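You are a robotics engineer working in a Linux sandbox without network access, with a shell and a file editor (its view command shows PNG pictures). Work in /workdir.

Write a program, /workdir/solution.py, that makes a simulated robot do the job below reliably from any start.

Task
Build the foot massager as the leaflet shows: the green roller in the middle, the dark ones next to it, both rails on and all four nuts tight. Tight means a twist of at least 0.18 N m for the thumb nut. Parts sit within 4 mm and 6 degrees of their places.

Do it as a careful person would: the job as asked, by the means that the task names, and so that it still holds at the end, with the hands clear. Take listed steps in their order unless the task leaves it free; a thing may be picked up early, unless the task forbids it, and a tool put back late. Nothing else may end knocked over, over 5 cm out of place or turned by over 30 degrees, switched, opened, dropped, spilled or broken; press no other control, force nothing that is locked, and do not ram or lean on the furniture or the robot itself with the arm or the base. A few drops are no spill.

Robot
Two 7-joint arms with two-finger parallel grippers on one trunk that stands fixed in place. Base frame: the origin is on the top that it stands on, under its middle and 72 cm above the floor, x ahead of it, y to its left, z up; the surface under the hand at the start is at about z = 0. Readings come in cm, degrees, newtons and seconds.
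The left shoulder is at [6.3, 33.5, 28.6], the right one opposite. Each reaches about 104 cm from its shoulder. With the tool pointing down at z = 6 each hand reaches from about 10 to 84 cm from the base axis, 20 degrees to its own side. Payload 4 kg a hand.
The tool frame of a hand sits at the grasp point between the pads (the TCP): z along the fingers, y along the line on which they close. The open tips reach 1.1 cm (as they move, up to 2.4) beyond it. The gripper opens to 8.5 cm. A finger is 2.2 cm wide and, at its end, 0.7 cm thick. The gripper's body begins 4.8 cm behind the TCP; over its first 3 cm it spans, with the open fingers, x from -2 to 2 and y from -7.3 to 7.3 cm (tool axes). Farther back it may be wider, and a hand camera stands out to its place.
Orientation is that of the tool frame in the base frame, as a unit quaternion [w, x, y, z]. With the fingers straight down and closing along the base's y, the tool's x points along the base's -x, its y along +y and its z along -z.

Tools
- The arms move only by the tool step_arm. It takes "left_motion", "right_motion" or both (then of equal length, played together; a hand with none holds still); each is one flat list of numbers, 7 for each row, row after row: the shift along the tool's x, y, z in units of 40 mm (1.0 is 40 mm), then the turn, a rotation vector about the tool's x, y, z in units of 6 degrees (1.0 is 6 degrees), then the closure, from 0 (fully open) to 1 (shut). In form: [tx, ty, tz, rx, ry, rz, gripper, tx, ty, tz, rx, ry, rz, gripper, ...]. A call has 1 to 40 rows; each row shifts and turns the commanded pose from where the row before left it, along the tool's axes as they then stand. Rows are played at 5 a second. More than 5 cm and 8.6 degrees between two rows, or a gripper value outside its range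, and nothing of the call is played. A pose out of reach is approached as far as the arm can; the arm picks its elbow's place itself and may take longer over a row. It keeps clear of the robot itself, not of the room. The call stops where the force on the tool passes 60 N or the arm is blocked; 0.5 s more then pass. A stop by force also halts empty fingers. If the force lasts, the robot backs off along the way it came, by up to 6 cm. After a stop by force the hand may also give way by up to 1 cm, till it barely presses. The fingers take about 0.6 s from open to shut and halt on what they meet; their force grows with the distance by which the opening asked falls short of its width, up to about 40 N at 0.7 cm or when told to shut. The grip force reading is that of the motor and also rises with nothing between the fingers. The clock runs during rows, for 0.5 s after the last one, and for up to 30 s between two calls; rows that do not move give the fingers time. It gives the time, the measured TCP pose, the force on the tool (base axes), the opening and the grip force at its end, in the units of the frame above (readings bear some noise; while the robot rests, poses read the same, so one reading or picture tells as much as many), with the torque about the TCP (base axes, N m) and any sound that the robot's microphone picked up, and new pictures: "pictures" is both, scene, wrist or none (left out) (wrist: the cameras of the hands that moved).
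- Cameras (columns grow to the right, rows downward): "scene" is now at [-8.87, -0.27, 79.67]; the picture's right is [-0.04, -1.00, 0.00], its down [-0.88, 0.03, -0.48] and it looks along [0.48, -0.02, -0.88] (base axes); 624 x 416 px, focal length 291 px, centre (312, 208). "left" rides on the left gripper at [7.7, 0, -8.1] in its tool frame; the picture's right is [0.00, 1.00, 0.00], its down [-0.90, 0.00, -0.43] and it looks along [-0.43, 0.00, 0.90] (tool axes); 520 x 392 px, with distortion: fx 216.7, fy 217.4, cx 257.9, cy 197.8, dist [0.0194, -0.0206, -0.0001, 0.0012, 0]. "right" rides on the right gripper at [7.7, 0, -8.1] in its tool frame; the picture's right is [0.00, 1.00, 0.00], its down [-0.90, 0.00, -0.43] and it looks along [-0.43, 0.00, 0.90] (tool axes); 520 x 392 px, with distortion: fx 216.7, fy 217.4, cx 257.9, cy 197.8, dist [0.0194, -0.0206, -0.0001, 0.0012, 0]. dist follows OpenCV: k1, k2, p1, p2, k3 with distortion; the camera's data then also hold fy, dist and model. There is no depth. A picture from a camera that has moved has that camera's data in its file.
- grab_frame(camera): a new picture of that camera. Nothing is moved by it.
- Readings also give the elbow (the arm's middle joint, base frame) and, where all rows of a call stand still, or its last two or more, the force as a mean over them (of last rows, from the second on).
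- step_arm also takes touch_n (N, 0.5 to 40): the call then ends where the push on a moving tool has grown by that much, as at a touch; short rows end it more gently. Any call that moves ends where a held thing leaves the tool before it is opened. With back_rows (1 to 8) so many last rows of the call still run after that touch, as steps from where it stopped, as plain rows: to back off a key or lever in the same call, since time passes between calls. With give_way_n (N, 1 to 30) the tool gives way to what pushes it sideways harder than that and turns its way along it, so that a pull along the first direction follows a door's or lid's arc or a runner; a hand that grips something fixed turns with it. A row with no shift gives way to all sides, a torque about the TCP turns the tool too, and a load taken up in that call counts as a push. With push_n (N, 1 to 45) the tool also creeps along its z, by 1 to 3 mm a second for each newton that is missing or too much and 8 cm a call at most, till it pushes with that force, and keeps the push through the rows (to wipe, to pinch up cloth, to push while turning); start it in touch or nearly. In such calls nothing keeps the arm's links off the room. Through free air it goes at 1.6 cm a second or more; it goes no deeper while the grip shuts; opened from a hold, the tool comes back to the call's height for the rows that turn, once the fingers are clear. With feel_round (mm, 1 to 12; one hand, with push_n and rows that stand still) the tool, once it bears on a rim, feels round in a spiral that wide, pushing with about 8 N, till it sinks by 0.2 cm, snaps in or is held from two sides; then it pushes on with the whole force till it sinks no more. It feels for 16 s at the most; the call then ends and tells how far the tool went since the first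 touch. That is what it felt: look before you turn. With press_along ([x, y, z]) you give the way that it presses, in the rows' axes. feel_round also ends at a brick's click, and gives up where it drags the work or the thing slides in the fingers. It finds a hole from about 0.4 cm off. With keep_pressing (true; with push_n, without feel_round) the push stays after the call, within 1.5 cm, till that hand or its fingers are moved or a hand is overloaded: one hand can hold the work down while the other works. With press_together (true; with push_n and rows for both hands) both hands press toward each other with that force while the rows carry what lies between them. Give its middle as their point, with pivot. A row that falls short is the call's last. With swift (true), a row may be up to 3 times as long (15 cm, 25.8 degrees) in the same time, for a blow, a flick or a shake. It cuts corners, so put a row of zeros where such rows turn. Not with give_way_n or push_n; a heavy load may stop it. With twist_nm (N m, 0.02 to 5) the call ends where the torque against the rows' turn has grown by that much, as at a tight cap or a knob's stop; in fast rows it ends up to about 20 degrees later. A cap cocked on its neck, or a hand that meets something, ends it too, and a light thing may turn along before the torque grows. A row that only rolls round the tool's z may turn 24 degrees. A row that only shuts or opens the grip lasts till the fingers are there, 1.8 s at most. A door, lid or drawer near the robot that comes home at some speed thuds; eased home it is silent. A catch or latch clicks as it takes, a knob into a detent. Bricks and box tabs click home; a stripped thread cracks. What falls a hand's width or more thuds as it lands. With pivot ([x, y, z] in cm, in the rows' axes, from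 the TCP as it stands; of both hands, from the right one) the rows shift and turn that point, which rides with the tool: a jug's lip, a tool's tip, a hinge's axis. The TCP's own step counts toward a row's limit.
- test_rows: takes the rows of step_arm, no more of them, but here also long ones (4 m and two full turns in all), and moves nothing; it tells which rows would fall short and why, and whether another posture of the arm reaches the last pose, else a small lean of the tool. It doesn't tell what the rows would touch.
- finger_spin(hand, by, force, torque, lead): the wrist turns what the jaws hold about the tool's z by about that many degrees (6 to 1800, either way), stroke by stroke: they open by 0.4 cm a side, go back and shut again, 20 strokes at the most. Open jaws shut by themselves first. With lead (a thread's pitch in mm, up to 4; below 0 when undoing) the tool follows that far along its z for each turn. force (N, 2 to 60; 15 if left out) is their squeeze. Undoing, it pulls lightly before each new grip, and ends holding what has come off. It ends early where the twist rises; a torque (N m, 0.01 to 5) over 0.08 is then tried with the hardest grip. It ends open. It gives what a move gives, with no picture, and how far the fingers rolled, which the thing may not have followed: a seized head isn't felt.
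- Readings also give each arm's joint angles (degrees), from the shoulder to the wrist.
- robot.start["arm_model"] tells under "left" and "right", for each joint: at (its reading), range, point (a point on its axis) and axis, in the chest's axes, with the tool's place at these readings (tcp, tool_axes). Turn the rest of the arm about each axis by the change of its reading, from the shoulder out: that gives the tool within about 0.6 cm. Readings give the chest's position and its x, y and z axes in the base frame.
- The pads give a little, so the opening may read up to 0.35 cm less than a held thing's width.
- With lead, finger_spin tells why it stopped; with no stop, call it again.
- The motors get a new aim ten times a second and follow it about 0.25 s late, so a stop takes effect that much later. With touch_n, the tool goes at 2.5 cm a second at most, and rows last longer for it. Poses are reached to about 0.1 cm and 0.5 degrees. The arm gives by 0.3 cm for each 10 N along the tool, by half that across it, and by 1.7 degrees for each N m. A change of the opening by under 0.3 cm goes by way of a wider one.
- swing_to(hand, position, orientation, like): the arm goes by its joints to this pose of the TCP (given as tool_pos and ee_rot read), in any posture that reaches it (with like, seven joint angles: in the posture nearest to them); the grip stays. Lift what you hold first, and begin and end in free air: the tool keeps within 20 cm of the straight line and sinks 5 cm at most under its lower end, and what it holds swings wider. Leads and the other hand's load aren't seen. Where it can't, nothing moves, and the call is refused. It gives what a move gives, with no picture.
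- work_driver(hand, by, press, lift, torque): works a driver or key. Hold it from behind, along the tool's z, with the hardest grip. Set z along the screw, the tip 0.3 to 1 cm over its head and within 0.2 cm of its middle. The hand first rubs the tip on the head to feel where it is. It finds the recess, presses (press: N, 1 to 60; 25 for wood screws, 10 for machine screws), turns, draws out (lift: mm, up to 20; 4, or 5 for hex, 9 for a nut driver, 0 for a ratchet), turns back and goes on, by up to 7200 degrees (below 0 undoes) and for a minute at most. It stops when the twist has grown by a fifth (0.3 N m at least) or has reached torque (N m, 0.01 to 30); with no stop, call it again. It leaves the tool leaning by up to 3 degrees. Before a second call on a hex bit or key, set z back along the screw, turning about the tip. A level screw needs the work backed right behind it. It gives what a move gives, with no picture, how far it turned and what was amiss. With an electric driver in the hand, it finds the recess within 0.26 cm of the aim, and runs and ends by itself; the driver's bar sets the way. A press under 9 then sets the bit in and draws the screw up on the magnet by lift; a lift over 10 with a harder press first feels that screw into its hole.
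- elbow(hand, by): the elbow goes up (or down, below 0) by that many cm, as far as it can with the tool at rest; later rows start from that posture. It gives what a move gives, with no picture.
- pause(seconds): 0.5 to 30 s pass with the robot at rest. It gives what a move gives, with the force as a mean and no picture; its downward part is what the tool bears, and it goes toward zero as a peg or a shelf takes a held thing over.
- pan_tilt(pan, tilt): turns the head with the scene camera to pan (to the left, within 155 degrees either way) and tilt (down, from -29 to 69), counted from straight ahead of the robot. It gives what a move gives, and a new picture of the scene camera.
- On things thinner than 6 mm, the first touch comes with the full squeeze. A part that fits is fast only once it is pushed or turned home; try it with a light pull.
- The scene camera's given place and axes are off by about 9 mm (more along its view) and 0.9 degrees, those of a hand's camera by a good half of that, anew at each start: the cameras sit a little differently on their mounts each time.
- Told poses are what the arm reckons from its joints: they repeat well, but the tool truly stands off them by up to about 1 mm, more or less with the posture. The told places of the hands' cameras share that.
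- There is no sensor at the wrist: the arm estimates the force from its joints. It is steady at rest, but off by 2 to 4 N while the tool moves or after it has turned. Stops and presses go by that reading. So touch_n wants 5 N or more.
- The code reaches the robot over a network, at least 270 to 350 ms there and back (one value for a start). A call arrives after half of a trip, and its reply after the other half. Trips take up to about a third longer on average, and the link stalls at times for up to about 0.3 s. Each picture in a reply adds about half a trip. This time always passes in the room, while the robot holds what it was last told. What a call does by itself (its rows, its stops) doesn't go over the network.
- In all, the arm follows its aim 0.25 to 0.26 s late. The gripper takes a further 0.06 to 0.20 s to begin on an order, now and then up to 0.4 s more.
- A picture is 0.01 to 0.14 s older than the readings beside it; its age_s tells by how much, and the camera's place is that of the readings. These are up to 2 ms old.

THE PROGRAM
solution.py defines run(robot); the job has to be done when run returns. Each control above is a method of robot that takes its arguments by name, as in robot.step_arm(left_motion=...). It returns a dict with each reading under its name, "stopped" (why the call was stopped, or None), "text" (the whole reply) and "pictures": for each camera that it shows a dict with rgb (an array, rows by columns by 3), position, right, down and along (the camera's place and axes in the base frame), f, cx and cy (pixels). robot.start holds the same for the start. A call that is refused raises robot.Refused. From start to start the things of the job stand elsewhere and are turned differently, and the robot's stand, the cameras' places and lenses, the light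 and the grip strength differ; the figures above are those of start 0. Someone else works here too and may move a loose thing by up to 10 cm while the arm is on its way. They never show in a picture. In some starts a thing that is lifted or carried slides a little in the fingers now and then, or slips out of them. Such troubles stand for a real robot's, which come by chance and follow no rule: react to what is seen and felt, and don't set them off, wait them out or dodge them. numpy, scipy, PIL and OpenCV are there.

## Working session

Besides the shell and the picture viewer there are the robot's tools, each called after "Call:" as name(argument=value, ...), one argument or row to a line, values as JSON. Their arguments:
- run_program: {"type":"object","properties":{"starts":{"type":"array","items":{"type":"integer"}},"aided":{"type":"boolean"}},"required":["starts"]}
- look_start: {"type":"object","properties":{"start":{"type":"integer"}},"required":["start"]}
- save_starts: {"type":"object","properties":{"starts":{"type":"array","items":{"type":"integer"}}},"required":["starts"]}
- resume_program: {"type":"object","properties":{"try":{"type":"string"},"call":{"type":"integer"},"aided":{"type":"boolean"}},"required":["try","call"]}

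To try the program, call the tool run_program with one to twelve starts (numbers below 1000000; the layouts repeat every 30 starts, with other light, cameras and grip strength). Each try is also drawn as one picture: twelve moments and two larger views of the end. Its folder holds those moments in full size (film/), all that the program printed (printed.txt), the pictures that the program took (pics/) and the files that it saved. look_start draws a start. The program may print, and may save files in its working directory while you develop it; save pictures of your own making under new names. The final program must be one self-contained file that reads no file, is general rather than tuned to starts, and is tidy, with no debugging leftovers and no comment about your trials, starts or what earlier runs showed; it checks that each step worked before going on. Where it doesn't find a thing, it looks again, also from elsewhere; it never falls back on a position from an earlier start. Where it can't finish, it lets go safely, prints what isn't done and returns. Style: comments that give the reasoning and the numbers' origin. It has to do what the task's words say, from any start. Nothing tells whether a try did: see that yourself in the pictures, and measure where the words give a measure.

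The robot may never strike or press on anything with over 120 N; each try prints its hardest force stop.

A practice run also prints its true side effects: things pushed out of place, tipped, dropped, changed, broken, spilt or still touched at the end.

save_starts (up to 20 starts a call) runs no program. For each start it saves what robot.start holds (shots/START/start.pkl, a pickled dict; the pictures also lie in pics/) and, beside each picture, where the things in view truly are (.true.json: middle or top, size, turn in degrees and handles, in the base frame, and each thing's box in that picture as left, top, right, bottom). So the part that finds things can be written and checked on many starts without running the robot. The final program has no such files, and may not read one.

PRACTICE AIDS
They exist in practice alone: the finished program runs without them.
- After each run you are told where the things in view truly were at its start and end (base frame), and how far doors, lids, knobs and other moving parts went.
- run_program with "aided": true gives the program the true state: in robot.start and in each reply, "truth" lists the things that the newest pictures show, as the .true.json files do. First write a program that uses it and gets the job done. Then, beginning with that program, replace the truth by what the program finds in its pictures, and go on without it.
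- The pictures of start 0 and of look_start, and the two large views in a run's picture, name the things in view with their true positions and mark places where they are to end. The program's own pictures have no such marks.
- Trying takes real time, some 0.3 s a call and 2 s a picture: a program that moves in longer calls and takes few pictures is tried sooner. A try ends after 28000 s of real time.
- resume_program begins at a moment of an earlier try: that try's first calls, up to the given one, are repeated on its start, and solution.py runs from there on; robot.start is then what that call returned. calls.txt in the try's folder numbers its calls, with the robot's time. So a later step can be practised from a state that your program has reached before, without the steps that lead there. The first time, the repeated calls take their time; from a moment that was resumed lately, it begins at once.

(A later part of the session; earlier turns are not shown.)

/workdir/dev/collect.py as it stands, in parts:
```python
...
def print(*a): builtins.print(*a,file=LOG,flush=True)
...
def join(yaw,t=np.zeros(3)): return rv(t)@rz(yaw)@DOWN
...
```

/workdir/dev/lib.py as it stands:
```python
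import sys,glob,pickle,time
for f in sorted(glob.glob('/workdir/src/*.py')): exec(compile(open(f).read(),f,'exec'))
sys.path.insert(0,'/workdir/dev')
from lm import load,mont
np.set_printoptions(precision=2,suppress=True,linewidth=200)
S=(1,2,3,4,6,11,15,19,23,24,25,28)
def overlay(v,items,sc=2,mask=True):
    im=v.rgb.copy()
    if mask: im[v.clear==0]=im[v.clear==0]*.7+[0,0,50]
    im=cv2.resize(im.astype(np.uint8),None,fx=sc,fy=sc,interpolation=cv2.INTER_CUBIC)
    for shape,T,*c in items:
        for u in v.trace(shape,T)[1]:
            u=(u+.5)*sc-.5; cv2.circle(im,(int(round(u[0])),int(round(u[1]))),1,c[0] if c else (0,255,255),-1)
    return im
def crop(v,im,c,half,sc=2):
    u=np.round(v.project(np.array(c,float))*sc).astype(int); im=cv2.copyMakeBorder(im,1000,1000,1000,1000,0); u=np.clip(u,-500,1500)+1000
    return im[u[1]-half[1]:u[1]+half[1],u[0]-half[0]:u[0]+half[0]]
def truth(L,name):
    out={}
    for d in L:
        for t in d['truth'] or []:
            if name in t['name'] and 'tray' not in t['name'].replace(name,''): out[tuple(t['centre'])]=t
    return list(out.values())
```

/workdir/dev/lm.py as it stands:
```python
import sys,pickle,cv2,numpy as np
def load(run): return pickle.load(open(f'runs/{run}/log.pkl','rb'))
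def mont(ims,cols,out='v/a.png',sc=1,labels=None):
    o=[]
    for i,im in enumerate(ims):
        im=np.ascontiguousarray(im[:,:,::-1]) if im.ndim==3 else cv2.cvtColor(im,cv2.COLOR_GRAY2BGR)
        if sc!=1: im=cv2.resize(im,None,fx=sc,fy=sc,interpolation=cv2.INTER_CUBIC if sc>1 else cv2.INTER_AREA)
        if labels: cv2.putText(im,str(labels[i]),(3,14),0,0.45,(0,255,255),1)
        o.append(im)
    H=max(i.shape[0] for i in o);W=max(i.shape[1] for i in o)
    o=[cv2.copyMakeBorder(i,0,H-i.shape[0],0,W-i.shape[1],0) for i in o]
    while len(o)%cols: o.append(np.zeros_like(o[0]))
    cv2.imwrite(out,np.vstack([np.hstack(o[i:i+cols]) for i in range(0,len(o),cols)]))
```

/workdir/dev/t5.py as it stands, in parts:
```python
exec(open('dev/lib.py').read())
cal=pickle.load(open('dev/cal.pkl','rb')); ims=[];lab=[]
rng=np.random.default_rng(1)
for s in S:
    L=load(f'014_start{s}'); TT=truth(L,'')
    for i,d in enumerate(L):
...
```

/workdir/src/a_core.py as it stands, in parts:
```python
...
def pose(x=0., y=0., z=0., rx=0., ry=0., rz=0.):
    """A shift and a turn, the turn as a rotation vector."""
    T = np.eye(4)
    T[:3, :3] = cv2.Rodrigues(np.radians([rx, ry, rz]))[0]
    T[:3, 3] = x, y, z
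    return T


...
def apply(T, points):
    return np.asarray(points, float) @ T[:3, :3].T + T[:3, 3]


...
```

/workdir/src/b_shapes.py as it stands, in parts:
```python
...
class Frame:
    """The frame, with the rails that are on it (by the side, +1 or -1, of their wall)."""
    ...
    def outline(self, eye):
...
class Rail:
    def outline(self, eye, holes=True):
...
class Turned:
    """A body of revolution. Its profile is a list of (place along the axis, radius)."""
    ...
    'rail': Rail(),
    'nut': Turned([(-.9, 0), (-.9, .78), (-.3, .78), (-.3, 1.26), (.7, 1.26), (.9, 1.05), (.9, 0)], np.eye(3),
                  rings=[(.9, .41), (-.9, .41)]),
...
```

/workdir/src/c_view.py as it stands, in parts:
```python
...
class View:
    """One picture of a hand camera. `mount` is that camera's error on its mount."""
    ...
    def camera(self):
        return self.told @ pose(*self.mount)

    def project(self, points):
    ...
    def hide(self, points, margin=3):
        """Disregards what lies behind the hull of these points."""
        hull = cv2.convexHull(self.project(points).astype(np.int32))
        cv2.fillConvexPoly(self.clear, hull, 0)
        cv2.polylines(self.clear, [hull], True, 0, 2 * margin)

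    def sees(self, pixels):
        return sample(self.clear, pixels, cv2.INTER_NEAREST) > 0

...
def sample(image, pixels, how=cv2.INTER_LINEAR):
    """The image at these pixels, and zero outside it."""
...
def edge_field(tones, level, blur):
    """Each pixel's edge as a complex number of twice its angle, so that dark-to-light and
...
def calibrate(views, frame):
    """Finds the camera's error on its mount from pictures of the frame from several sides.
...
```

View /workdir/v/a.png

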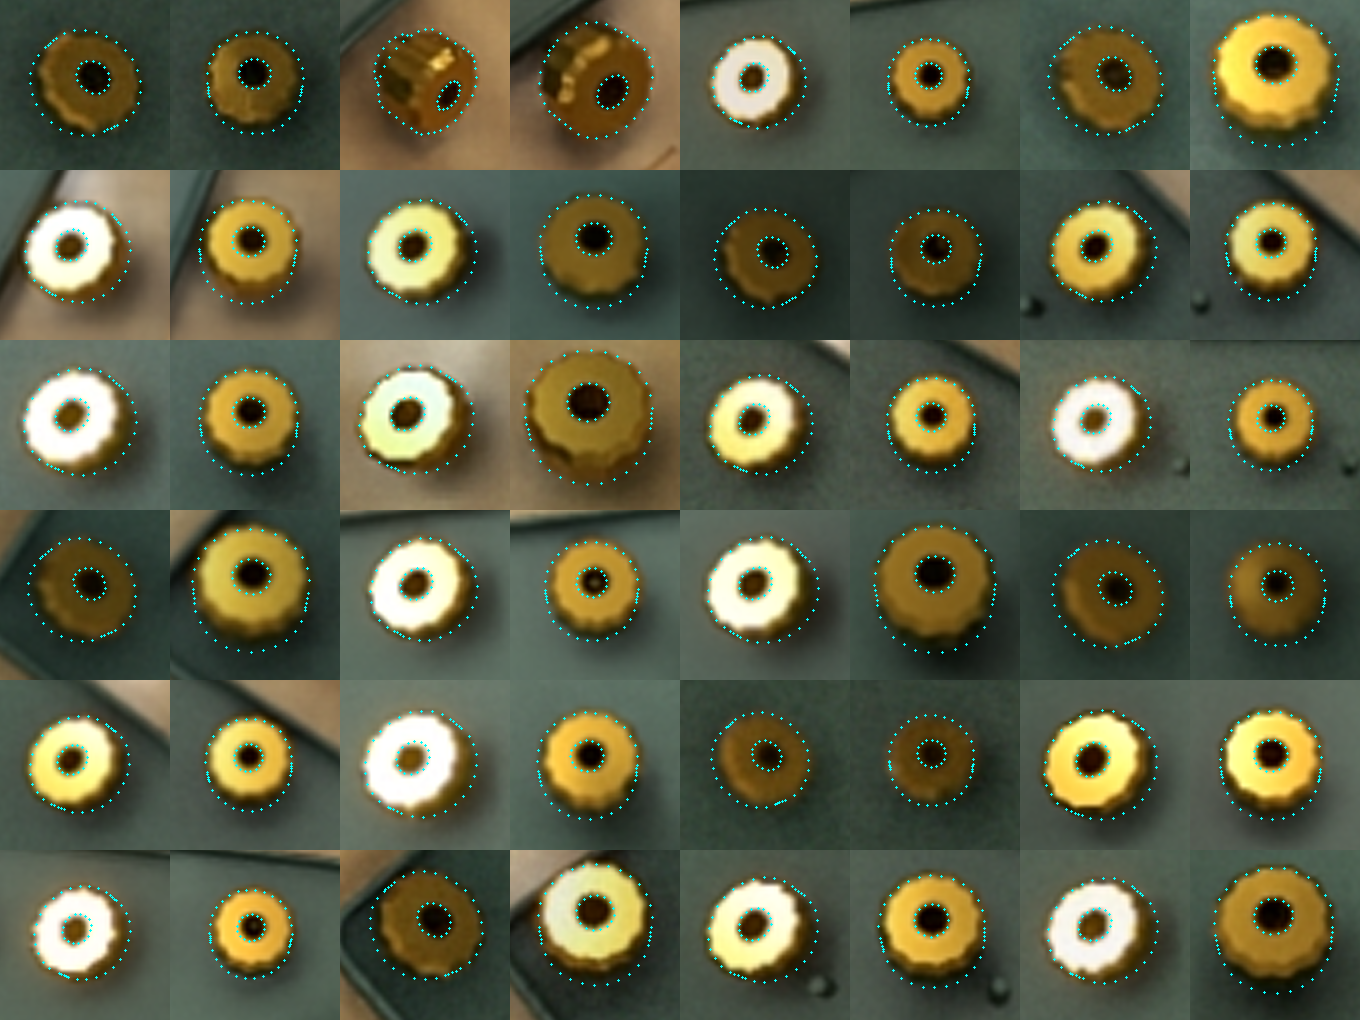

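```bash
cd /workdir; cat > dev/t6.py <<'E'
exec(open('dev/lib.py').read())
cal=pickle.load(open('dev/cal.pkl','rb'))
D=[]
for s in S:
    L=load(f'014_start{s}'); TT=truth(L,'')
    for i,d in enumerate(L):
        if not d['name'].startswith('A thumb'): continue
        c=eval(d['name'][d['name'].index('['):]); t=[t for t in TT if np.allclose(t['centre'],c)][0]
        if t['tilt']==0: D.append((pose(*c),[View(e['pic'],e['w'],cal[s,e['hand']][0]) for e in L[i:i+2]]))
def test(sh,name):
    E=[]
    for T0,vs in D:
        T,sup=fit(sh,T0,[.3,.3,.3,1,1,0],vs,1); E.append(np.r_[six(inv(T0)@T)[:3],sup])
    E=np.array(E); print(name,E.mean(0),E.std(0),E[:,3].min(),flush=True)
for rt,zt,rh,R,zb in ((1.2,.9,.38,1.25,-.3),(1.15,.9,.38,1.25,-.3),(1.2,.8,.38,1.25,-.3),(1.22,.75,.38,1.22,-.3),(1.22,.9,.41,1.22,-.3),(1.22,.9,.35,1.22,-.2),(1.22,.8,.41,1.22,-.2)):
    test(Turned([(-.9, 0), (-.9, .78), (zb, .78), (zb, R), (zt-.1, R), (zt, rt), (zt, 0)], np.eye(3),rings=[(.9, rh), (zt,rt),(-.9, rh)]),(rt,zt,rh,R,zb))
    test(Turned([(-.9, 0), (-.9, .78), (zb, .78), (zb, R), (zt-.1, R), (zt, rt), (zt, 0)], np.eye(3),rings=[(zt, rh), (zt,rt),(-.9, rh)]),'   hole at zt')
E
python dev/t6.py
```

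```text
(1.2, 0.9, 0.38, 1.25, -0.3) [-0.04 -0.03 -0.38  0.59] [0.07 0.08 0.09 0.05] 0.5035144855731091
   hole at zt [-0.04 -0.03 -0.38  0.59] [0.07 0.08 0.09 0.05] 0.5035144855731091
(1.15, 0.9, 0.38, 1.25, -0.3) [-0.02 -0.01 -0.25  0.62] [0.07 0.07 0.08 0.05] 0.5448237388916054
   hole at zt [-0.02 -0.01 -0.25  0.62] [0.07 0.07 0.08 0.05] 0.5448237388916054
(1.2, 0.8, 0.38, 1.25, -0.3) [-0.03 -0.02 -0.28  0.62] [0.07 0.07 0.1  0.05] 0.5164584879173263
   hole at zt [-0.04 -0.03 -0.3   0.6 ] [0.07 0.08 0.1  0.05] 0.5078371202682599
(1.22, 0.75, 0.38, 1.22, -0.3) [-0.04 -0.03 -0.3   0.64] [0.08 0.07 0.11 0.06] 0.535767492401737
   hole at zt [-0.06 -0.04 -0.33  0.61] [0.08 0.1  0.11 0.05] 0.5199753336059816
(1.22, 0.9, 0.41, 1.22, -0.3) [-0.06 -0.05 -0.47  0.59] [0.08 0.1  0.11 0.06] 0.49453149439786437
   hole at zt [-0.06 -0.05 -0.47  0.59] [0.08 0.1  0.11 0.06] 0.49453149439786437
(1.22, 0.9, 0.35, 1.22, -0.2) [-0.05 -0.04 -0.44  0.61] [0.08 0.09 0.1  0.06] 0.5209299312177532
   hole at zt [-0.05 -0.04 -0.44  0.61] [0.08 0.09 0.1  0.06] 0.5209299312177532
(1.22, 0.8, 0.41, 1.22, -0.2) [-0.05 -0.04 -0.39  0.62] [0.08 0.09 0.12 0.06] 0.5165392102831536
   hole at zt [-0.06 -0.04 -0.4   0.6 ] [0.08 0.1  0.12 0.05] 0.5081690827957562
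```

```bash
cd /workdir; python - <<'E'
s=open('dev/t6.py').read()
i=s.index('for rt,zt')
s=s[:i]+'''
for rt,zs,rh,R,zb in ((1.05,.7,.38,1.2,-.3),(1.05,.7,.36,1.15,-.3),(1.05,.7,.36,1.2,-.1),(1.08,.7,.36,1.2,0),(1.0,.7,.36,1.2,-.1),(1.08,.75,.35,1.15,-.1),(1.05,.6,.38,1.22,0.1)):
    test(Turned([(-.9, 0), (-.9, .78), (zb-.15, .78), (zb, R), (zs, R), (.9, rt), (.9, 0)], np.eye(3),rings=[(.9, rh), (.9,rt),(-.9, rh)]),(rt,zs,rh,R,zb))
'''
open('dev/t6.py','w').write(s)
E
python dev/t6.py; ls runs/007_start0 runs/010_start0 runs/006_start0 runs/008_start0 runs/009_start0 | tr '\n' ' '
```

```text
(1.05, 0.7, 0.38, 1.2, -0.3) [ 0.    0.   -0.09  0.71] [0.06 0.05 0.07 0.04] 0.615466021855197
(1.05, 0.7, 0.36, 1.15, -0.3) [ 0.01 -0.   -0.02  0.75] [0.05 0.05 0.08 0.03] 0.6883699767939258
(1.05, 0.7, 0.36, 1.2, -0.1) [ 0.01  0.   -0.08  0.71] [0.05 0.05 0.07 0.03] 0.6461772327623218
(1.08, 0.7, 0.36, 1.2, 0) [ 0.01  0.   -0.1   0.73] [0.06 0.05 0.07 0.03] 0.6793440713577249
(1.0, 0.7, 0.36, 1.2, -0.1) [ 0.01  0.01 -0.08  0.65] [0.05 0.05 0.07 0.04] 0.5706206461480846
(1.08, 0.75, 0.35, 1.15, -0.1) [ 0.01  0.   -0.06  0.77] [0.06 0.05 0.07 0.02] 0.7250458942561188
(1.05, 0.6, 0.38, 1.22, 0.1) [ 0.01  0.   -0.06  0.71] [0.06 0.05 0.07 0.04] 0.6335567054228292
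runs/006_start0: calls.txt film film.png jade_after.pkl jade_over.pkl jade_pre.pkl nut_down.pkl nut_in.pkl nut_over.pkl nut_pre.pkl nut_spin.pkl pics printed.txt rail_after.pkl rail_down.pkl rail_in.pkl rail_over.pkl rail_pre.pkl rib1_over.pkl rib2_over.pkl solution.py to1_over.pkl to2_after.pkl to2_over.pkl to2_pre.pkl  runs/007_start0: a0.pkl a1.pkl a2.pkl calls.txt film film.png nut_down.pkl nut_in.pkl nut_over.pkl nut_pre.pkl nut_spin.pkl pics printed.txt solution.py  runs/008_start0: calls.txt far.pkl far2.pkl film film.png k-1.pkl k-2.pkl k0.pkl k1.pkl k2.pkl near.pkl near2.pkl pics printed.txt solution.py  runs/009_start0: calls.txt film film.png lean.pkl lean2.pkl over.pkl pics printed.txt pushed.pkl solution.py  runs/010_start0: calls.txt down.pkl film film.png open.pkl over.pkl pics printed.txt solution.py spin.pkl turn0.pkl turn1.pkl turn2.pkl 
```

```bash
cd /workdir; python - <<'E'
s=open('src/b_shapes.py').read()
i=s.index("    'nut': Turned")
s=s[:i]+"""    # The nut's grip is fluted and 2.6 across, but its outline shows at the flutes' depth.
    'nut': Turned([(-.9, 0), (-.9, .75), (-.25, .75), (-.1, 1.14), (.75, 1.14), (.9, 1.07), (.9, 0)], np.eye(3),
                  rings=[(.9, 1.07), (.9, .35), (-.9, .35)]),
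}

"""
open('src/b_shapes.py','w').write(s)
E
cat > dev/t7.py <<'E'
exec(open('dev/lib.py').read())
R='runs/005_start0/'
P=lambda f:pickle.load(open(f,'rb'))
d=P('runs/006_start0/jade_over.pkl'); print(d.keys())
M={}
for h,pat in (('right','f[01]*.pkl'),('left','l[01]*.pkl')):
    m=np.zeros(6); vs=[View(P(f)['pic'],8.5,m) for f in sorted(glob.glob(R+pat))[:5]]
    F,sup=calibrate(vs,pose(36.3,3.3,0,0,0,-86)); print(h,six(F),sup,m); M[h]=m
pickle.dump((M,F),open('dev/cal00.pkl','wb'))
for f in ('006_start0/jade_over','006_start0/rib1_over','006_start0/to1_over','006_start0/rail_over','010_start0/over'):
    d=P(f'runs/{f}.pkl'); print(f,{k:v for k,v in d.items() if k!='pic' and k!='truth'})
E
python dev/t7.py | cut -c1-600
```

```text
dict_keys(['pic', 'truth', 'pose'])
right [ 36.31   3.28   0.     0.07  -0.03 -85.94] 0.8816723431061512 [ 0.   -0.38  0.31 -0.06  0.41 -0.08]
left [ 36.34   3.36  -0.     0.06  -0.07 -85.34] 0.8669800858705898 [-0.21  0.05 -0.21  0.74 -0.22  0.19]
006_start0/jade_over {'pose': ([36.37, 3.3, 8.98], [-0.001, 0.999, 0.037, 0.002])}
006_start0/rib1_over {'pose': ([36.69, -2.34, 8.99], [0.001, 0.999, 0.034, -0.001])}
006_start0/to1_over {'pose': ([35.46, 14.43, 8.92], [0.002, 0.999, 0.038, -0.003])}
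006_start0/rail_over {'pose': ([43.49, 6.61, 9.81], [0.0, 0.681, 0.732, -0.001])}
010_start0/over {'pose': ([44.22, -4.53, 10.36], [0.002, 0.501, 0.866, 0.001])}
```

```bash
cd /workdir; cat > dev/t8.py <<'E'
exec(open('dev/lib.py').read())
P=lambda f:pickle.load(open(f,'rb'))
M,F=P('dev/cal00.pkl'); ims=[]
flip=pose(rx=180)
for f,k,h,w,G in (('006_start0/jade_over','jade','right',3.4,pose(0,0,1.3)),('006_start0/rib1_over','ribbed','left',3.4,pose(0,0,1.3)),('006_start0/to1_over','toothed','left',3.4,pose(0,0,1.3)),('006_start0/rail_over','rail','left',2,pose(-2.8,0,2.05)),('010_start0/over','nut','right',2.55,pose(0,0,2))):
    d=P(f'runs/{f}.pkl'); v=View(d['pic'],w,M[h]); G=G@flip
    T,sup=fit(SHAPES[k],v.tool@G,[.4,.05,.3,1,2,.5],[v])
    print(k,six(inv(v.tool@G)@T),'%.2f'%sup,T[:3,3],[ (t['centre'],t['tilt']) for t in d['truth'] if k in t['name'] and norm(t['centre']-T[:3,3])<2])
    fr=Frame(rails=(1,) if k=='nut' else ())
    im=overlay(v,[(SHAPES[k],T)],1); 
    TF,sup=fit(fr,F,[.3,.3,.15,.2,.2,.7],[v]); print('    frame',six(inv(F)@TF),sup)
    ims.append(overlay(v,[(SHAPES[k],T),(fr,TF,(255,255,0))],2)[::-1,::-1][:,200:840])
mont(ims,3,sc=.85)
E
python dev/t8.py
```

```text
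jade [-0.04 -0.04 -0.22 -0.    0.43 -0.15] 0.72 [36.27  3.27  7.5 ] [([36.3, 3.4, 7.4], 5)]
    frame [ 0.11 -0.08  0.03  0.01  0.11 -0.56] 0.8106369848046842
ribbed [ 0.08 -0.02 -0.08  0.    0.22  0.4 ] 0.79 [36.78 -2.34  7.59] [([36.7, -2.3, 7.5], 0)]
    frame [ 0.01 -0.07 -0.01  0.   -0.01  0.05] 0.8074023148215823
toothed [ 0.06  0.01 -0.21 -0.   -0.36  0.26] 0.72 [35.47 14.46  7.42] [([35.5, 14.5, 7.5], 1)]
    frame [ 0.04  0.09 -0.03 -0.07 -0.01  0.03] 0.7839453778398713
rail [0.01 0.   0.07 0.03 0.13 0.28] 0.86 [43.69  3.82  7.83] [([43.6, 3.8, 7.9], 0)]
    frame [ 0.13  0.03 -0.03  0.05  0.07 -0.33] 0.44979033377691435
nut [ 0.2  -0.    0.11  0.    0.05  0.  ] 0.57 [44.11 -4.39  8.47] [([44.2, -4.5, 8.2], 0)]
    frame [ 0.08 -0.06 -0.03 -0.07 -0.03 -0.51] 0.7976106254556441
```

View /workdir/v/a.png

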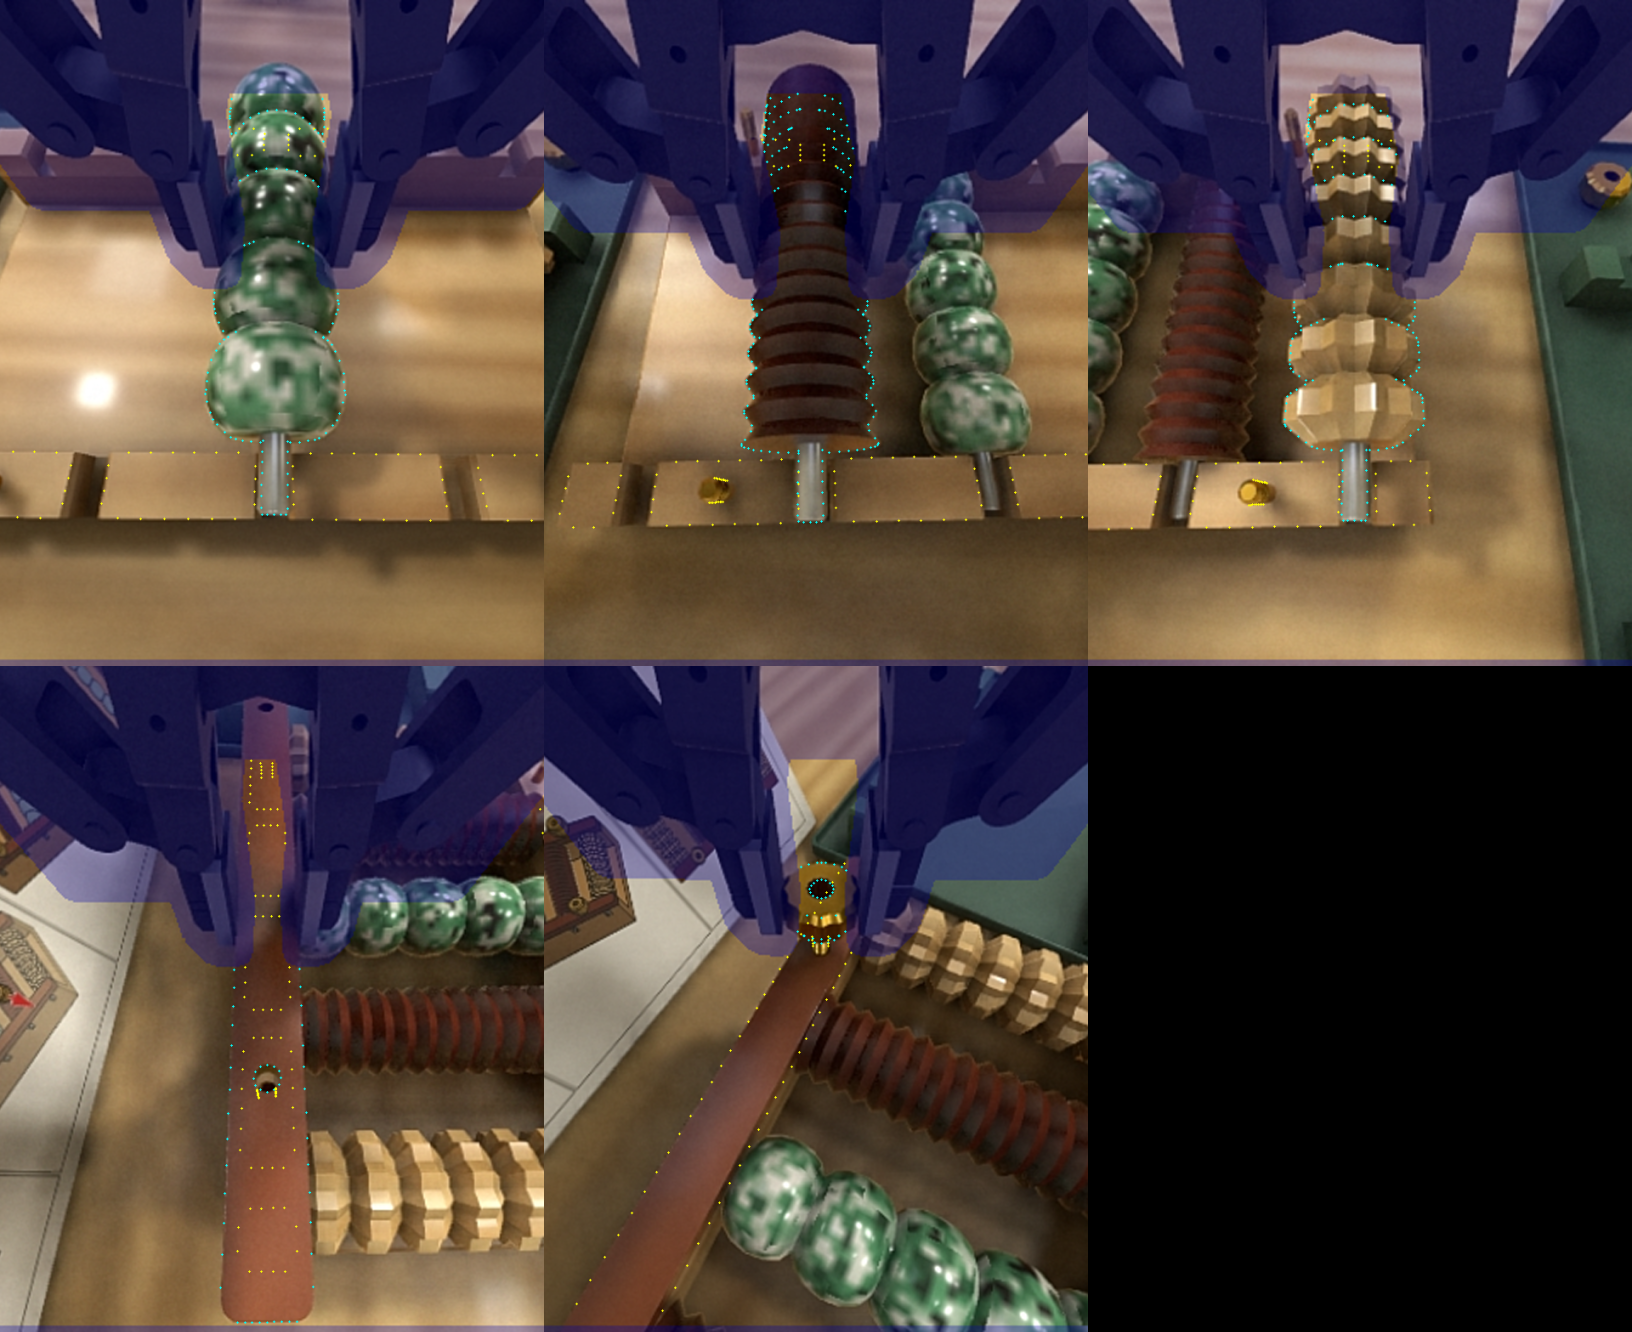

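```bash
cd /workdir; cat > src/d_search.py <<'E'

# ---------------------------------------------------------------- searching the table

CELL = .25                 # the size of a pixel of the top view


def table_colour(view):
    """The logarithm of the table's colour in this picture, against which all colours are judged."""
    log = np.log(view.rgb[view.clear > 0] + 6)
    red, yellow = log[:, 0] - log[:, 1], log[:, 1] - log[:, 2]
    wood = (red > .08) & (red < .45) & (yellow > .2) & (yellow < .7) & (log[:, 0] > 4.4)
    return np.median(log[wood] if wood.any() else log, 0)


def ramp(x, low, high):
    return np.clip((x - low) / (high - low), 0, 1)


def likeness(kind, log, blur):
    """How much each pixel looks like that kind, 0 to 1, from the logarithm of its colour over
    the table's. `blur` is the number of pixels in half a centimetre."""
    light, red, yellow = log.mean(-1), log[..., 0] - log[..., 1], log[..., 1] - log[..., 2]
    # White gloss on the table lowers `yellow` twice as much as `red`, so this leaves gloss out.
    redder = red - .5 * yellow
    busy = cv2.GaussianBlur(abs(light - cv2.GaussianBlur(light, (0, 0), .8 * blur)), (0, 0), blur)
    return {
        'frame': lambda: 0 * light,
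        'tray': lambda: ramp(red, -.15, -.3) * ramp(light, 0, -.2),
        'leaflet': lambda: ramp(yellow, -.15, -.3) * ramp(light, -.7, -.4),
        'jade': lambda: ramp(red, -.1, -.25) * ramp(busy, .05, .12) * ramp(light, -.9, -.5),
        'ribbed': lambda: ramp(redder, .15, .35) * ramp(light, -.5, -.9),
        'toothed': lambda: ramp(abs(red - .03), .2, .1) * ramp(abs(yellow), .3, .15) * ramp(busy, .03, .08),
        'rail': lambda: ramp(redder, .05, .18),
        'nut': lambda: np.maximum(ramp(yellow - red, .12, .35) * ramp(red, -.32, -.2), ramp(light, .5, .8)),
    }[kind]().astype(np.float32)


# For each kind: the height at which it shows, the half-sizes of its coloured patch, the turns to try.
LOOKS = {
    'frame': (WALL_TOP, 13.4, 8.3, range(0, 180, 3)),
    'tray': (.5, 14.5, 13, range(-20, 21, 4)),
    'leaflet': (0, 1, 21, range(-20, 21, 4)),
    'jade': (2.5, 6.4, 1.6, range(0, 180, 6)),
    'ribbed': (2.5, 6.4, 1.7, range(0, 180, 6)),
    'toothed': (2.5, 6.4, 1.7, range(0, 180, 6)),
    'rail': (1.8, 13.5, 1, range(0, 180, 3)),
    'nut': (2, 1.25, 1.25, [0]),
}


def top_view(views, z):
    """The pictures laid on the plane at height z, each spot taken from the camera nearest to it."""
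    grid = np.stack(np.meshgrid(np.arange(-4, 62, CELL), np.arange(-76, 76, CELL), z, indexing='ij'), -1)[:, :, 0]
    log, nearest = np.zeros(grid.shape, np.float32), np.full(grid.shape[:2], 60.)
    for view in views:
        pixels, distance = view.project(grid), norm(grid - view.camera[:3, 3], axis=2)
        better = view.sees(pixels) & (distance < nearest)
        colours = np.log(sample(cv2.GaussianBlur(view.rgb, (0, 0), .6), pixels) + 6) - table_colour(view)
        log[better], nearest[better] = colours[better], distance[better]
    return grid, log, cv2.erode((nearest < 60).astype(np.uint8), np.ones((5, 5)))


def candidates(kind, views, count, z=None):
    """The most likely places of that kind, best first, by its colour and its outline from above."""
    height, long, wide, turns = LOOKS[kind]
    grid, log, seen = top_view(views, height if z is None else z)
    colour = likeness(kind, log, .5 / CELL) * seen
    tones = np.dstack([log.mean(2), log[..., 0] - log[..., 1], log[..., 1] - log[..., 2]])
    field = edge_field(tones, np.ones(seen.shape), 1) * seen
    half = int(np.hypot(long, wide) / CELL) + 8
    offsets = np.stack(np.mgrid[-half:half + 1, -half:half + 1], -1) * CELL
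    shape = Frame() if kind == 'frame' else SHAPES.get(kind)
    scores = []
    for turn in turns:
        T = pose(rz=turn)
        x, y = np.moveaxis(abs(offsets @ T[:2, :2]), -1, 0)
        outside = np.hypot(x, y) - long if kind == 'nut' else np.maximum(x - long, y - wide)
        inner, ring = outside < 0, (outside > .3) & (outside < 1.5)
        if kind == 'leaflet':                           # more of it lies behind its lowest strip
            ring &= offsets @ T[:2, 0] < long
        score = signal.correlate(colour, inner / inner.sum() - .7 * ring / ring.sum(), 'same', 'fft')
        if shape:
            P, D = shape.outline(np.array([.01, .01, 999]))
            cells, D = np.round(apply(T, P)[:, :2] / CELL).astype(int) + half, apply(T, D)
            template = np.zeros(inner.shape, np.complex64)
            np.add.at(template, tuple(cells.T), (D[:, 0] - 1j * D[:, 1]) ** 2 / len(P))
            score += signal.correlate(field, template, 'same', 'fft').real
        scores.append(score)
    best, which = np.max(scores, 0), np.argmax(scores, 0)
    found = []
    for _ in range(count):
        cell = np.unravel_index(best.argmax(), best.shape)
        T = pose(*grid[cell], rz=turns[which[cell]])
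        found.append((best[cell], T))
        x, y = np.moveaxis(abs(apply(inv(T), grid)[..., :2]), -1, 0)
        best[(x < 1.7 * long) & (y < 1.7 * wide)] = -9
    return found

E
cat > dev/t9.py <<'E'
exec(open('dev/lib.py').read())
cal=pickle.load(open('dev/cal.pkl','rb'))
N={'frame':1,'tray':2,'leaflet':1,'jade':1,'ribbed':2,'toothed':2,'rail':2,'nut':4}
for s in S:
    L=load(f'014_start{s}'); t0=time.time()
    vs=[View(d['pic'],d['w'],cal[s,d['hand']][0]) for d in L if d['name']=='park']
    line_=[]
    for k,n in N.items():
        TT=truth(L,k); C=candidates(k,vs,n+1); o=[]
        if k=='leaflet':
            for v in vs: v.hide(apply(C[0][1],[[-1,y,0] for y in(-21,21)]+[[4,y,10] for y in(-21,21)]))
            o=['%.1f,%.1f,%d'%tuple(six(C[0][1])[[0,1,5]]),str(TT[0]['centre'][:2]) if TT else '']
        for sc,T in C:
            e=min([norm(t['centre'][:2]-T[:2,3]) for t in TT]+[99]); o.append('%.2f'%sc+('(%.1f)'%e if e<4 else '!'))
        line_.append(k+' '+' '.join(o))
    print(s,'|'.join(line_),'%.0fs'%(time.time()-t0),flush=True)
E
python dev/t9.py
```

```text
1 frame 0.34(0.2) 0.20!|tray 0.82(0.0) 0.61(0.0) 0.06!|leaflet 48.2,-1.8,0 [56.8, -1.3] 0.94! 0.51!|jade 1.16(0.3) 0.54!|ribbed 1.12(0.3) 1.07(0.2) 0.66!|toothed 1.23(0.3) 1.15(0.2) 0.76!|rail 1.70(0.4) 1.38(0.3) 0.85!|nut 1.57(0.0) 1.55(0.0) 1.37(0.6) 1.13(0.1) 0.44! 7s
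2 frame 0.36(0.0) 0.25!|tray 0.77(0.0) 0.60(0.0) 0.06!|leaflet 47.2,-10.0,0 [55.9, -10.0] 0.99! 0.55!|jade 1.11(0.2) 0.58!|ribbed 1.10(0.3) 1.06(0.2) 0.59!|toothed 1.23(0.3) 1.18(0.2) 0.84!|rail 1.70(0.4) 1.16(0.2) 0.81!|nut 1.53(0.0) 1.51(0.3) 1.47(0.2) 1.01(0.2) 0.59! 7s
3 frame 0.33(0.2) 0.19!|tray 0.86(0.0) 0.65(0.2) 0.05!|leaflet 47.5,-0.2,0 [55.9, 0.0] 0.98! 0.44!|jade 1.14(0.3) 0.53!|ribbed 1.11(0.1) 1.05(0.0) 0.67!|toothed 1.24(0.1) 1.18(0.2) 0.79!|rail 1.63(0.4) 1.29(0.3) 0.84!|nut 1.55(0.2) 1.55(0.2) 1.52(0.1) 1.45(0.1) 0.50! 7s
4 frame 0.40(0.0) 0.23!|tray 0.79(0.1) 0.63(0.0) 0.06!|leaflet 48.5,6.5,0 [57.0, 6.5] 0.96! 0.39!|jade 1.13(0.1) 0.57!|ribbed 1.12(0.3) 1.05(0.2) 0.52!|toothed 1.26(0.3) 1.13(0.4) 0.77!|rail 1.69(0.4) 1.62(0.2) 0.79!|nut 1.59(0.0) 1.58(0.3) 1.53(0.4) 0.52! 0.44! 7s
6 frame 0.37(0.1) 0.21!|tray 0.86(0.0) 0.62(0.0) 0.07!|leaflet 23.0,-42.5,0 [61.8, -11.3] 0.49! 0.38!|jade 1.18(0.3) 0.47!|ribbed 1.11(0.1) 1.07(0.0) 0.47!|toothed 1.25(0.3) 1.15(0.0) 0.81!|rail 1.69(0.4) 1.56(0.4) 0.77!|nut 1.66(0.1) 1.58(0.1) 0.97(0.0) 0.75(0.6) 0.72! 6s
11 frame 0.31(0.2) 0.18!|tray 0.85(0.2) 0.59(0.4) 0.06!|leaflet 48.8,1.5,0 [57.0, 1.4] 0.98! 0.46!|jade 1.12(0.3) 0.53!|ribbed 1.11(0.1) 1.05(0.0) 0.56!|toothed 1.25(0.1) 1.18(0.0) 0.67!|rail 1.69(0.5) 1.61(0.6) 0.84!|nut 1.57(0.4) 1.55(0.4) 1.52(0.1) 1.47(0.1) 0.44! 7s
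15 frame 0.33(0.2) 0.20!|tray 0.80(0.0) 0.58(0.0) 0.07!|leaflet 47.2,5.0,0 [55.9, 5.0] 0.99! 0.51!|jade 1.14(0.2) 0.52!|ribbed 1.10(0.3) 0.99(0.4) 0.65!|toothed 1.24(0.3) 1.15(0.0) 0.79!|rail 1.68(0.4) 1.34(0.0) 0.81!|nut 1.58(0.0) 1.56(0.2) 1.23(0.2) 1.22(0.4) 0.46! 7s
19 frame 0.35(0.1) 0.21!|tray 0.86(0.0) 0.62(0.2) 0.06!|leaflet 23.0,-35.0,0 [61.9, 0.4] 0.50! 0.38!|jade 1.05(0.2) 0.54!|ribbed 1.12(0.1) 1.06(0.0) 0.56!|toothed 1.25(0.3) 1.20(0.0) 0.76!|rail 1.67(0.6) 1.13(0.6) 0.77!|nut 1.61(0.2) 1.55(0.2) 1.48(0.4) 1.02(0.1) 0.65! 6s
23 frame 0.34(0.2) 0.20!|tray 0.81(0.2) 0.64(0.2) 0.06!|leaflet 23.0,-35.0,0 [60.9, -5.0] 0.54! 0.44!|jade 1.19(0.2) 0.51!|ribbed 1.13(0.1) 1.06(0.0) 0.44!|toothed 1.25(0.3) 1.16(0.2) 0.78!|rail 1.68(0.2) 1.33(0.1) 0.80!|nut 1.60(0.2) 1.56(0.2) 1.46(0.3) 1.38(0.3) 0.50! 6s
24 frame 0.35(0.2) 0.21!|tray 0.80(0.0) 0.62(0.0) 0.06!|leaflet 48.2,1.5,0 [56.7, 1.7] 0.95! 0.52!|jade 1.12(0.3) 0.57!|ribbed 1.13(0.3) 1.04(0.2) 0.70!|toothed 1.26(0.3) 1.15(0.2) 0.80!|rail 1.69(0.6) 1.39(0.1) 0.84!|nut 1.60(0.0) 1.59(0.0) 1.55(0.1) 1.53(0.0) 0.49! 8s
25 frame 0.38(0.2) 0.23!|tray 0.84(0.0) 0.61(0.0) 0.06!|leaflet 47.2,0.0,0 [55.9, 0.0] 0.99! 0.49!|jade 1.01(0.3) 0.59!|ribbed 1.12(0.3) 1.05(0.2) 0.59!|toothed 1.25(0.3) 0.94(0.2) 0.72!|rail 1.70(0.4) 1.19(0.2) 0.81!|nut 1.53(0.2) 1.49(0.0) 1.49(0.1) 1.48(0.1) 0.65! 6s
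28 frame 0.39(0.0) 0.23!|tray 0.87(0.0) 0.61(0.0) 0.06!|leaflet 47.2,-0.2,0 [55.9, 0.0] 0.99! 0.52!|jade 1.05(0.3) 0.51!|ribbed 1.11(0.1) 1.09(0.2) 0.54!|toothed 1.23(0.3) 0.79! 0.77(0.3)|rail 1.70(0.2) 1.52(0.2) 0.81!|nut 1.58(0.2) 1.55(0.0) 1.55(0.1) 0.56! 0.54(0.4) 5s
```

```bash
cd /workdir; cat > dev/t10.py <<'E'
exec(open('dev/lib.py').read())
cal=pickle.load(open('dev/cal.pkl','rb'))
N={'jade':1,'ribbed':2,'toothed':2,'rail':2,'nut':4}
SG={'rail':[1,.4,.6,12,4,1.5],'nut':[.3,.3,.3,3,3,0]}
for s in S[int(sys.argv[1])::2]:
    L=load(f'014_start{s}'); t0=time.time()
    vs=[View(d['pic'],d['w'],cal[s,d['hand']][0]) for d in L if d['name']=='park']
    t=truth(L,'leaflet')[0]
    for v in vs: v.hide(apply(pose(t['centre'][0]-8.6,t['centre'][1]),[[0,y,0] for y in(-21,21)]+[[5,y,10] for y in(-21,21)]))
    C=candidates('frame',vs,2); line_=['frame '+' '.join('%.2f'%fit(Frame(),T@pose(z=-WALL_TOP),[.6,.6,.3,.5,.5,2],vs)[1] for _,T in C)]
    for k,n in N.items():
        TT=truth(L,k); C=candidates(k,vs,n+2); o=[]
        for sc,T in C:
            if k=='nut': T[2,3]=1.3
            T,sup=fit(SHAPES[k],T,SG.get(k,[.5,.4,.5,0,5,3]),vs)
            e=min([norm(t['centre']-T[:3,3]) for t in TT]+[99])
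            if e>.45 or sup<.6 : o.append('%.2f/%.2f'%(sc,sup)+('(%.1f)'%e if e<4 else '!'))
        line_.append(k+' '+' '.join(o))
    print(s,'|'.join(line_),flush=True)
E
export OMP_NUM_THREADS=1 OPENBLAS_NUM_THREADS=1; python dev/t10.py 0 > v/o0 & python dev/t10.py 1 > v/o1; wait; cat v/o0 v/o1
```

```text
1 frame 0.84 0.82|jade 0.55/0.62! 0.48/0.41!|ribbed 0.64/0.55! 0.37/0.60!|toothed 0.76/0.51! 0.70/0.49!|rail 0.85/0.61! 0.74/0.75!|nut 0.44/0.47! 0.44/0.24!
3 frame 0.79 0.79|jade 0.53/0.53! 0.41/0.28!|ribbed 0.69/0.45! 0.51/0.47!|toothed 0.78/0.43! 0.60/0.41!|rail 0.84/0.58! 0.75/0.53!|nut 0.51/0.34! 0.44/0.39!
6 frame 0.81 0.80|jade 0.48/0.43! 0.47/0.50!|ribbed 0.51/0.60! 0.43/0.61!|toothed 0.81/0.34! 0.71/0.43!|rail 0.77/0.57! 0.70/0.69!|nut 0.71/0.31! 0.49/0.39!
15 frame 0.79 0.79|jade 0.52/0.48! 0.52/0.45!|ribbed 0.69/0.51! 0.59/0.44!|toothed 0.77/0.36! 0.73/0.50!|rail 0.80/0.68! 0.77/0.72!|nut 0.46/0.46! 0.46/0.48!
23 frame 0.84 0.84|jade 0.51/0.50! 0.45/0.42!|ribbed 0.43/0.64! 0.33/0.53!|toothed 0.78/0.40! 0.75/0.46!|rail 0.80/0.49! 0.69/0.50!|nut 0.49/0.42! 0.47/0.37!
25 frame 0.83 0.81|jade 0.59/0.52! 0.54/0.51!|ribbed 0.59/0.52! 0.39/0.44!|toothed 0.71/0.45! 0.69/0.43!|rail 0.81/0.61! 0.77/0.70!|nut 0.66/0.33! 0.45/0.38!
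2 frame 0.79 0.83|jade 0.57/0.50! 0.51/0.57!|ribbed 0.59/0.54! 0.44/0.66!|toothed 0.84/0.46! 0.77/0.40!|rail 0.81/0.62! 0.75/0.72!|nut 0.60/0.31! 0.44/0.45!
4 frame 0.85 0.85|jade 0.57/0.54! 0.44/0.49!|ribbed 0.50/0.59! 0.32/0.51!|toothed 0.77/0.45! 0.70/0.47!|rail 0.79/0.60! 0.73/0.53!|nut 0.52/0.56! 0.44/0.58! 0.43/0.56!
11 frame 0.79 0.64|jade 0.53/0.50! 0.42/0.49!|ribbed 0.58/0.54! 0.34/0.46!|toothed 0.67/0.50! 0.60/0.43!|rail 1.69/0.89(0.5) 0.84/0.58! 0.76/0.50!|nut 0.44/0.42! 0.42/0.43!
19 frame 0.83 0.73|jade 0.54/0.54! 0.46/0.46!|ribbed 0.56/0.61! 0.35/0.62!|toothed 0.76/0.48! 0.59/0.46!|rail 0.77/0.59! 0.73/0.74!|nut 0.63/0.32! 0.47/0.53!
24 frame 0.85 0.88|jade 0.57/0.55! 0.45/0.42!|ribbed 0.68/0.57! 0.41/0.59!|toothed 0.80/0.45! 0.69/0.44!|rail 1.69/0.83(0.6) 0.84/0.62! 0.74/0.73!|nut 0.50/0.46! 0.45/0.47!
28 frame 0.82 0.82|jade 0.52/0.51! 0.44/0.42!|ribbed 0.57/0.54! 0.39/0.34!|toothed 0.80/0.38! 0.77/0.60(0.2) 0.75/0.39!|rail 0.81/0.55! 0.76/0.50!|nut 0.58/0.29! 0.49/0.13!
```

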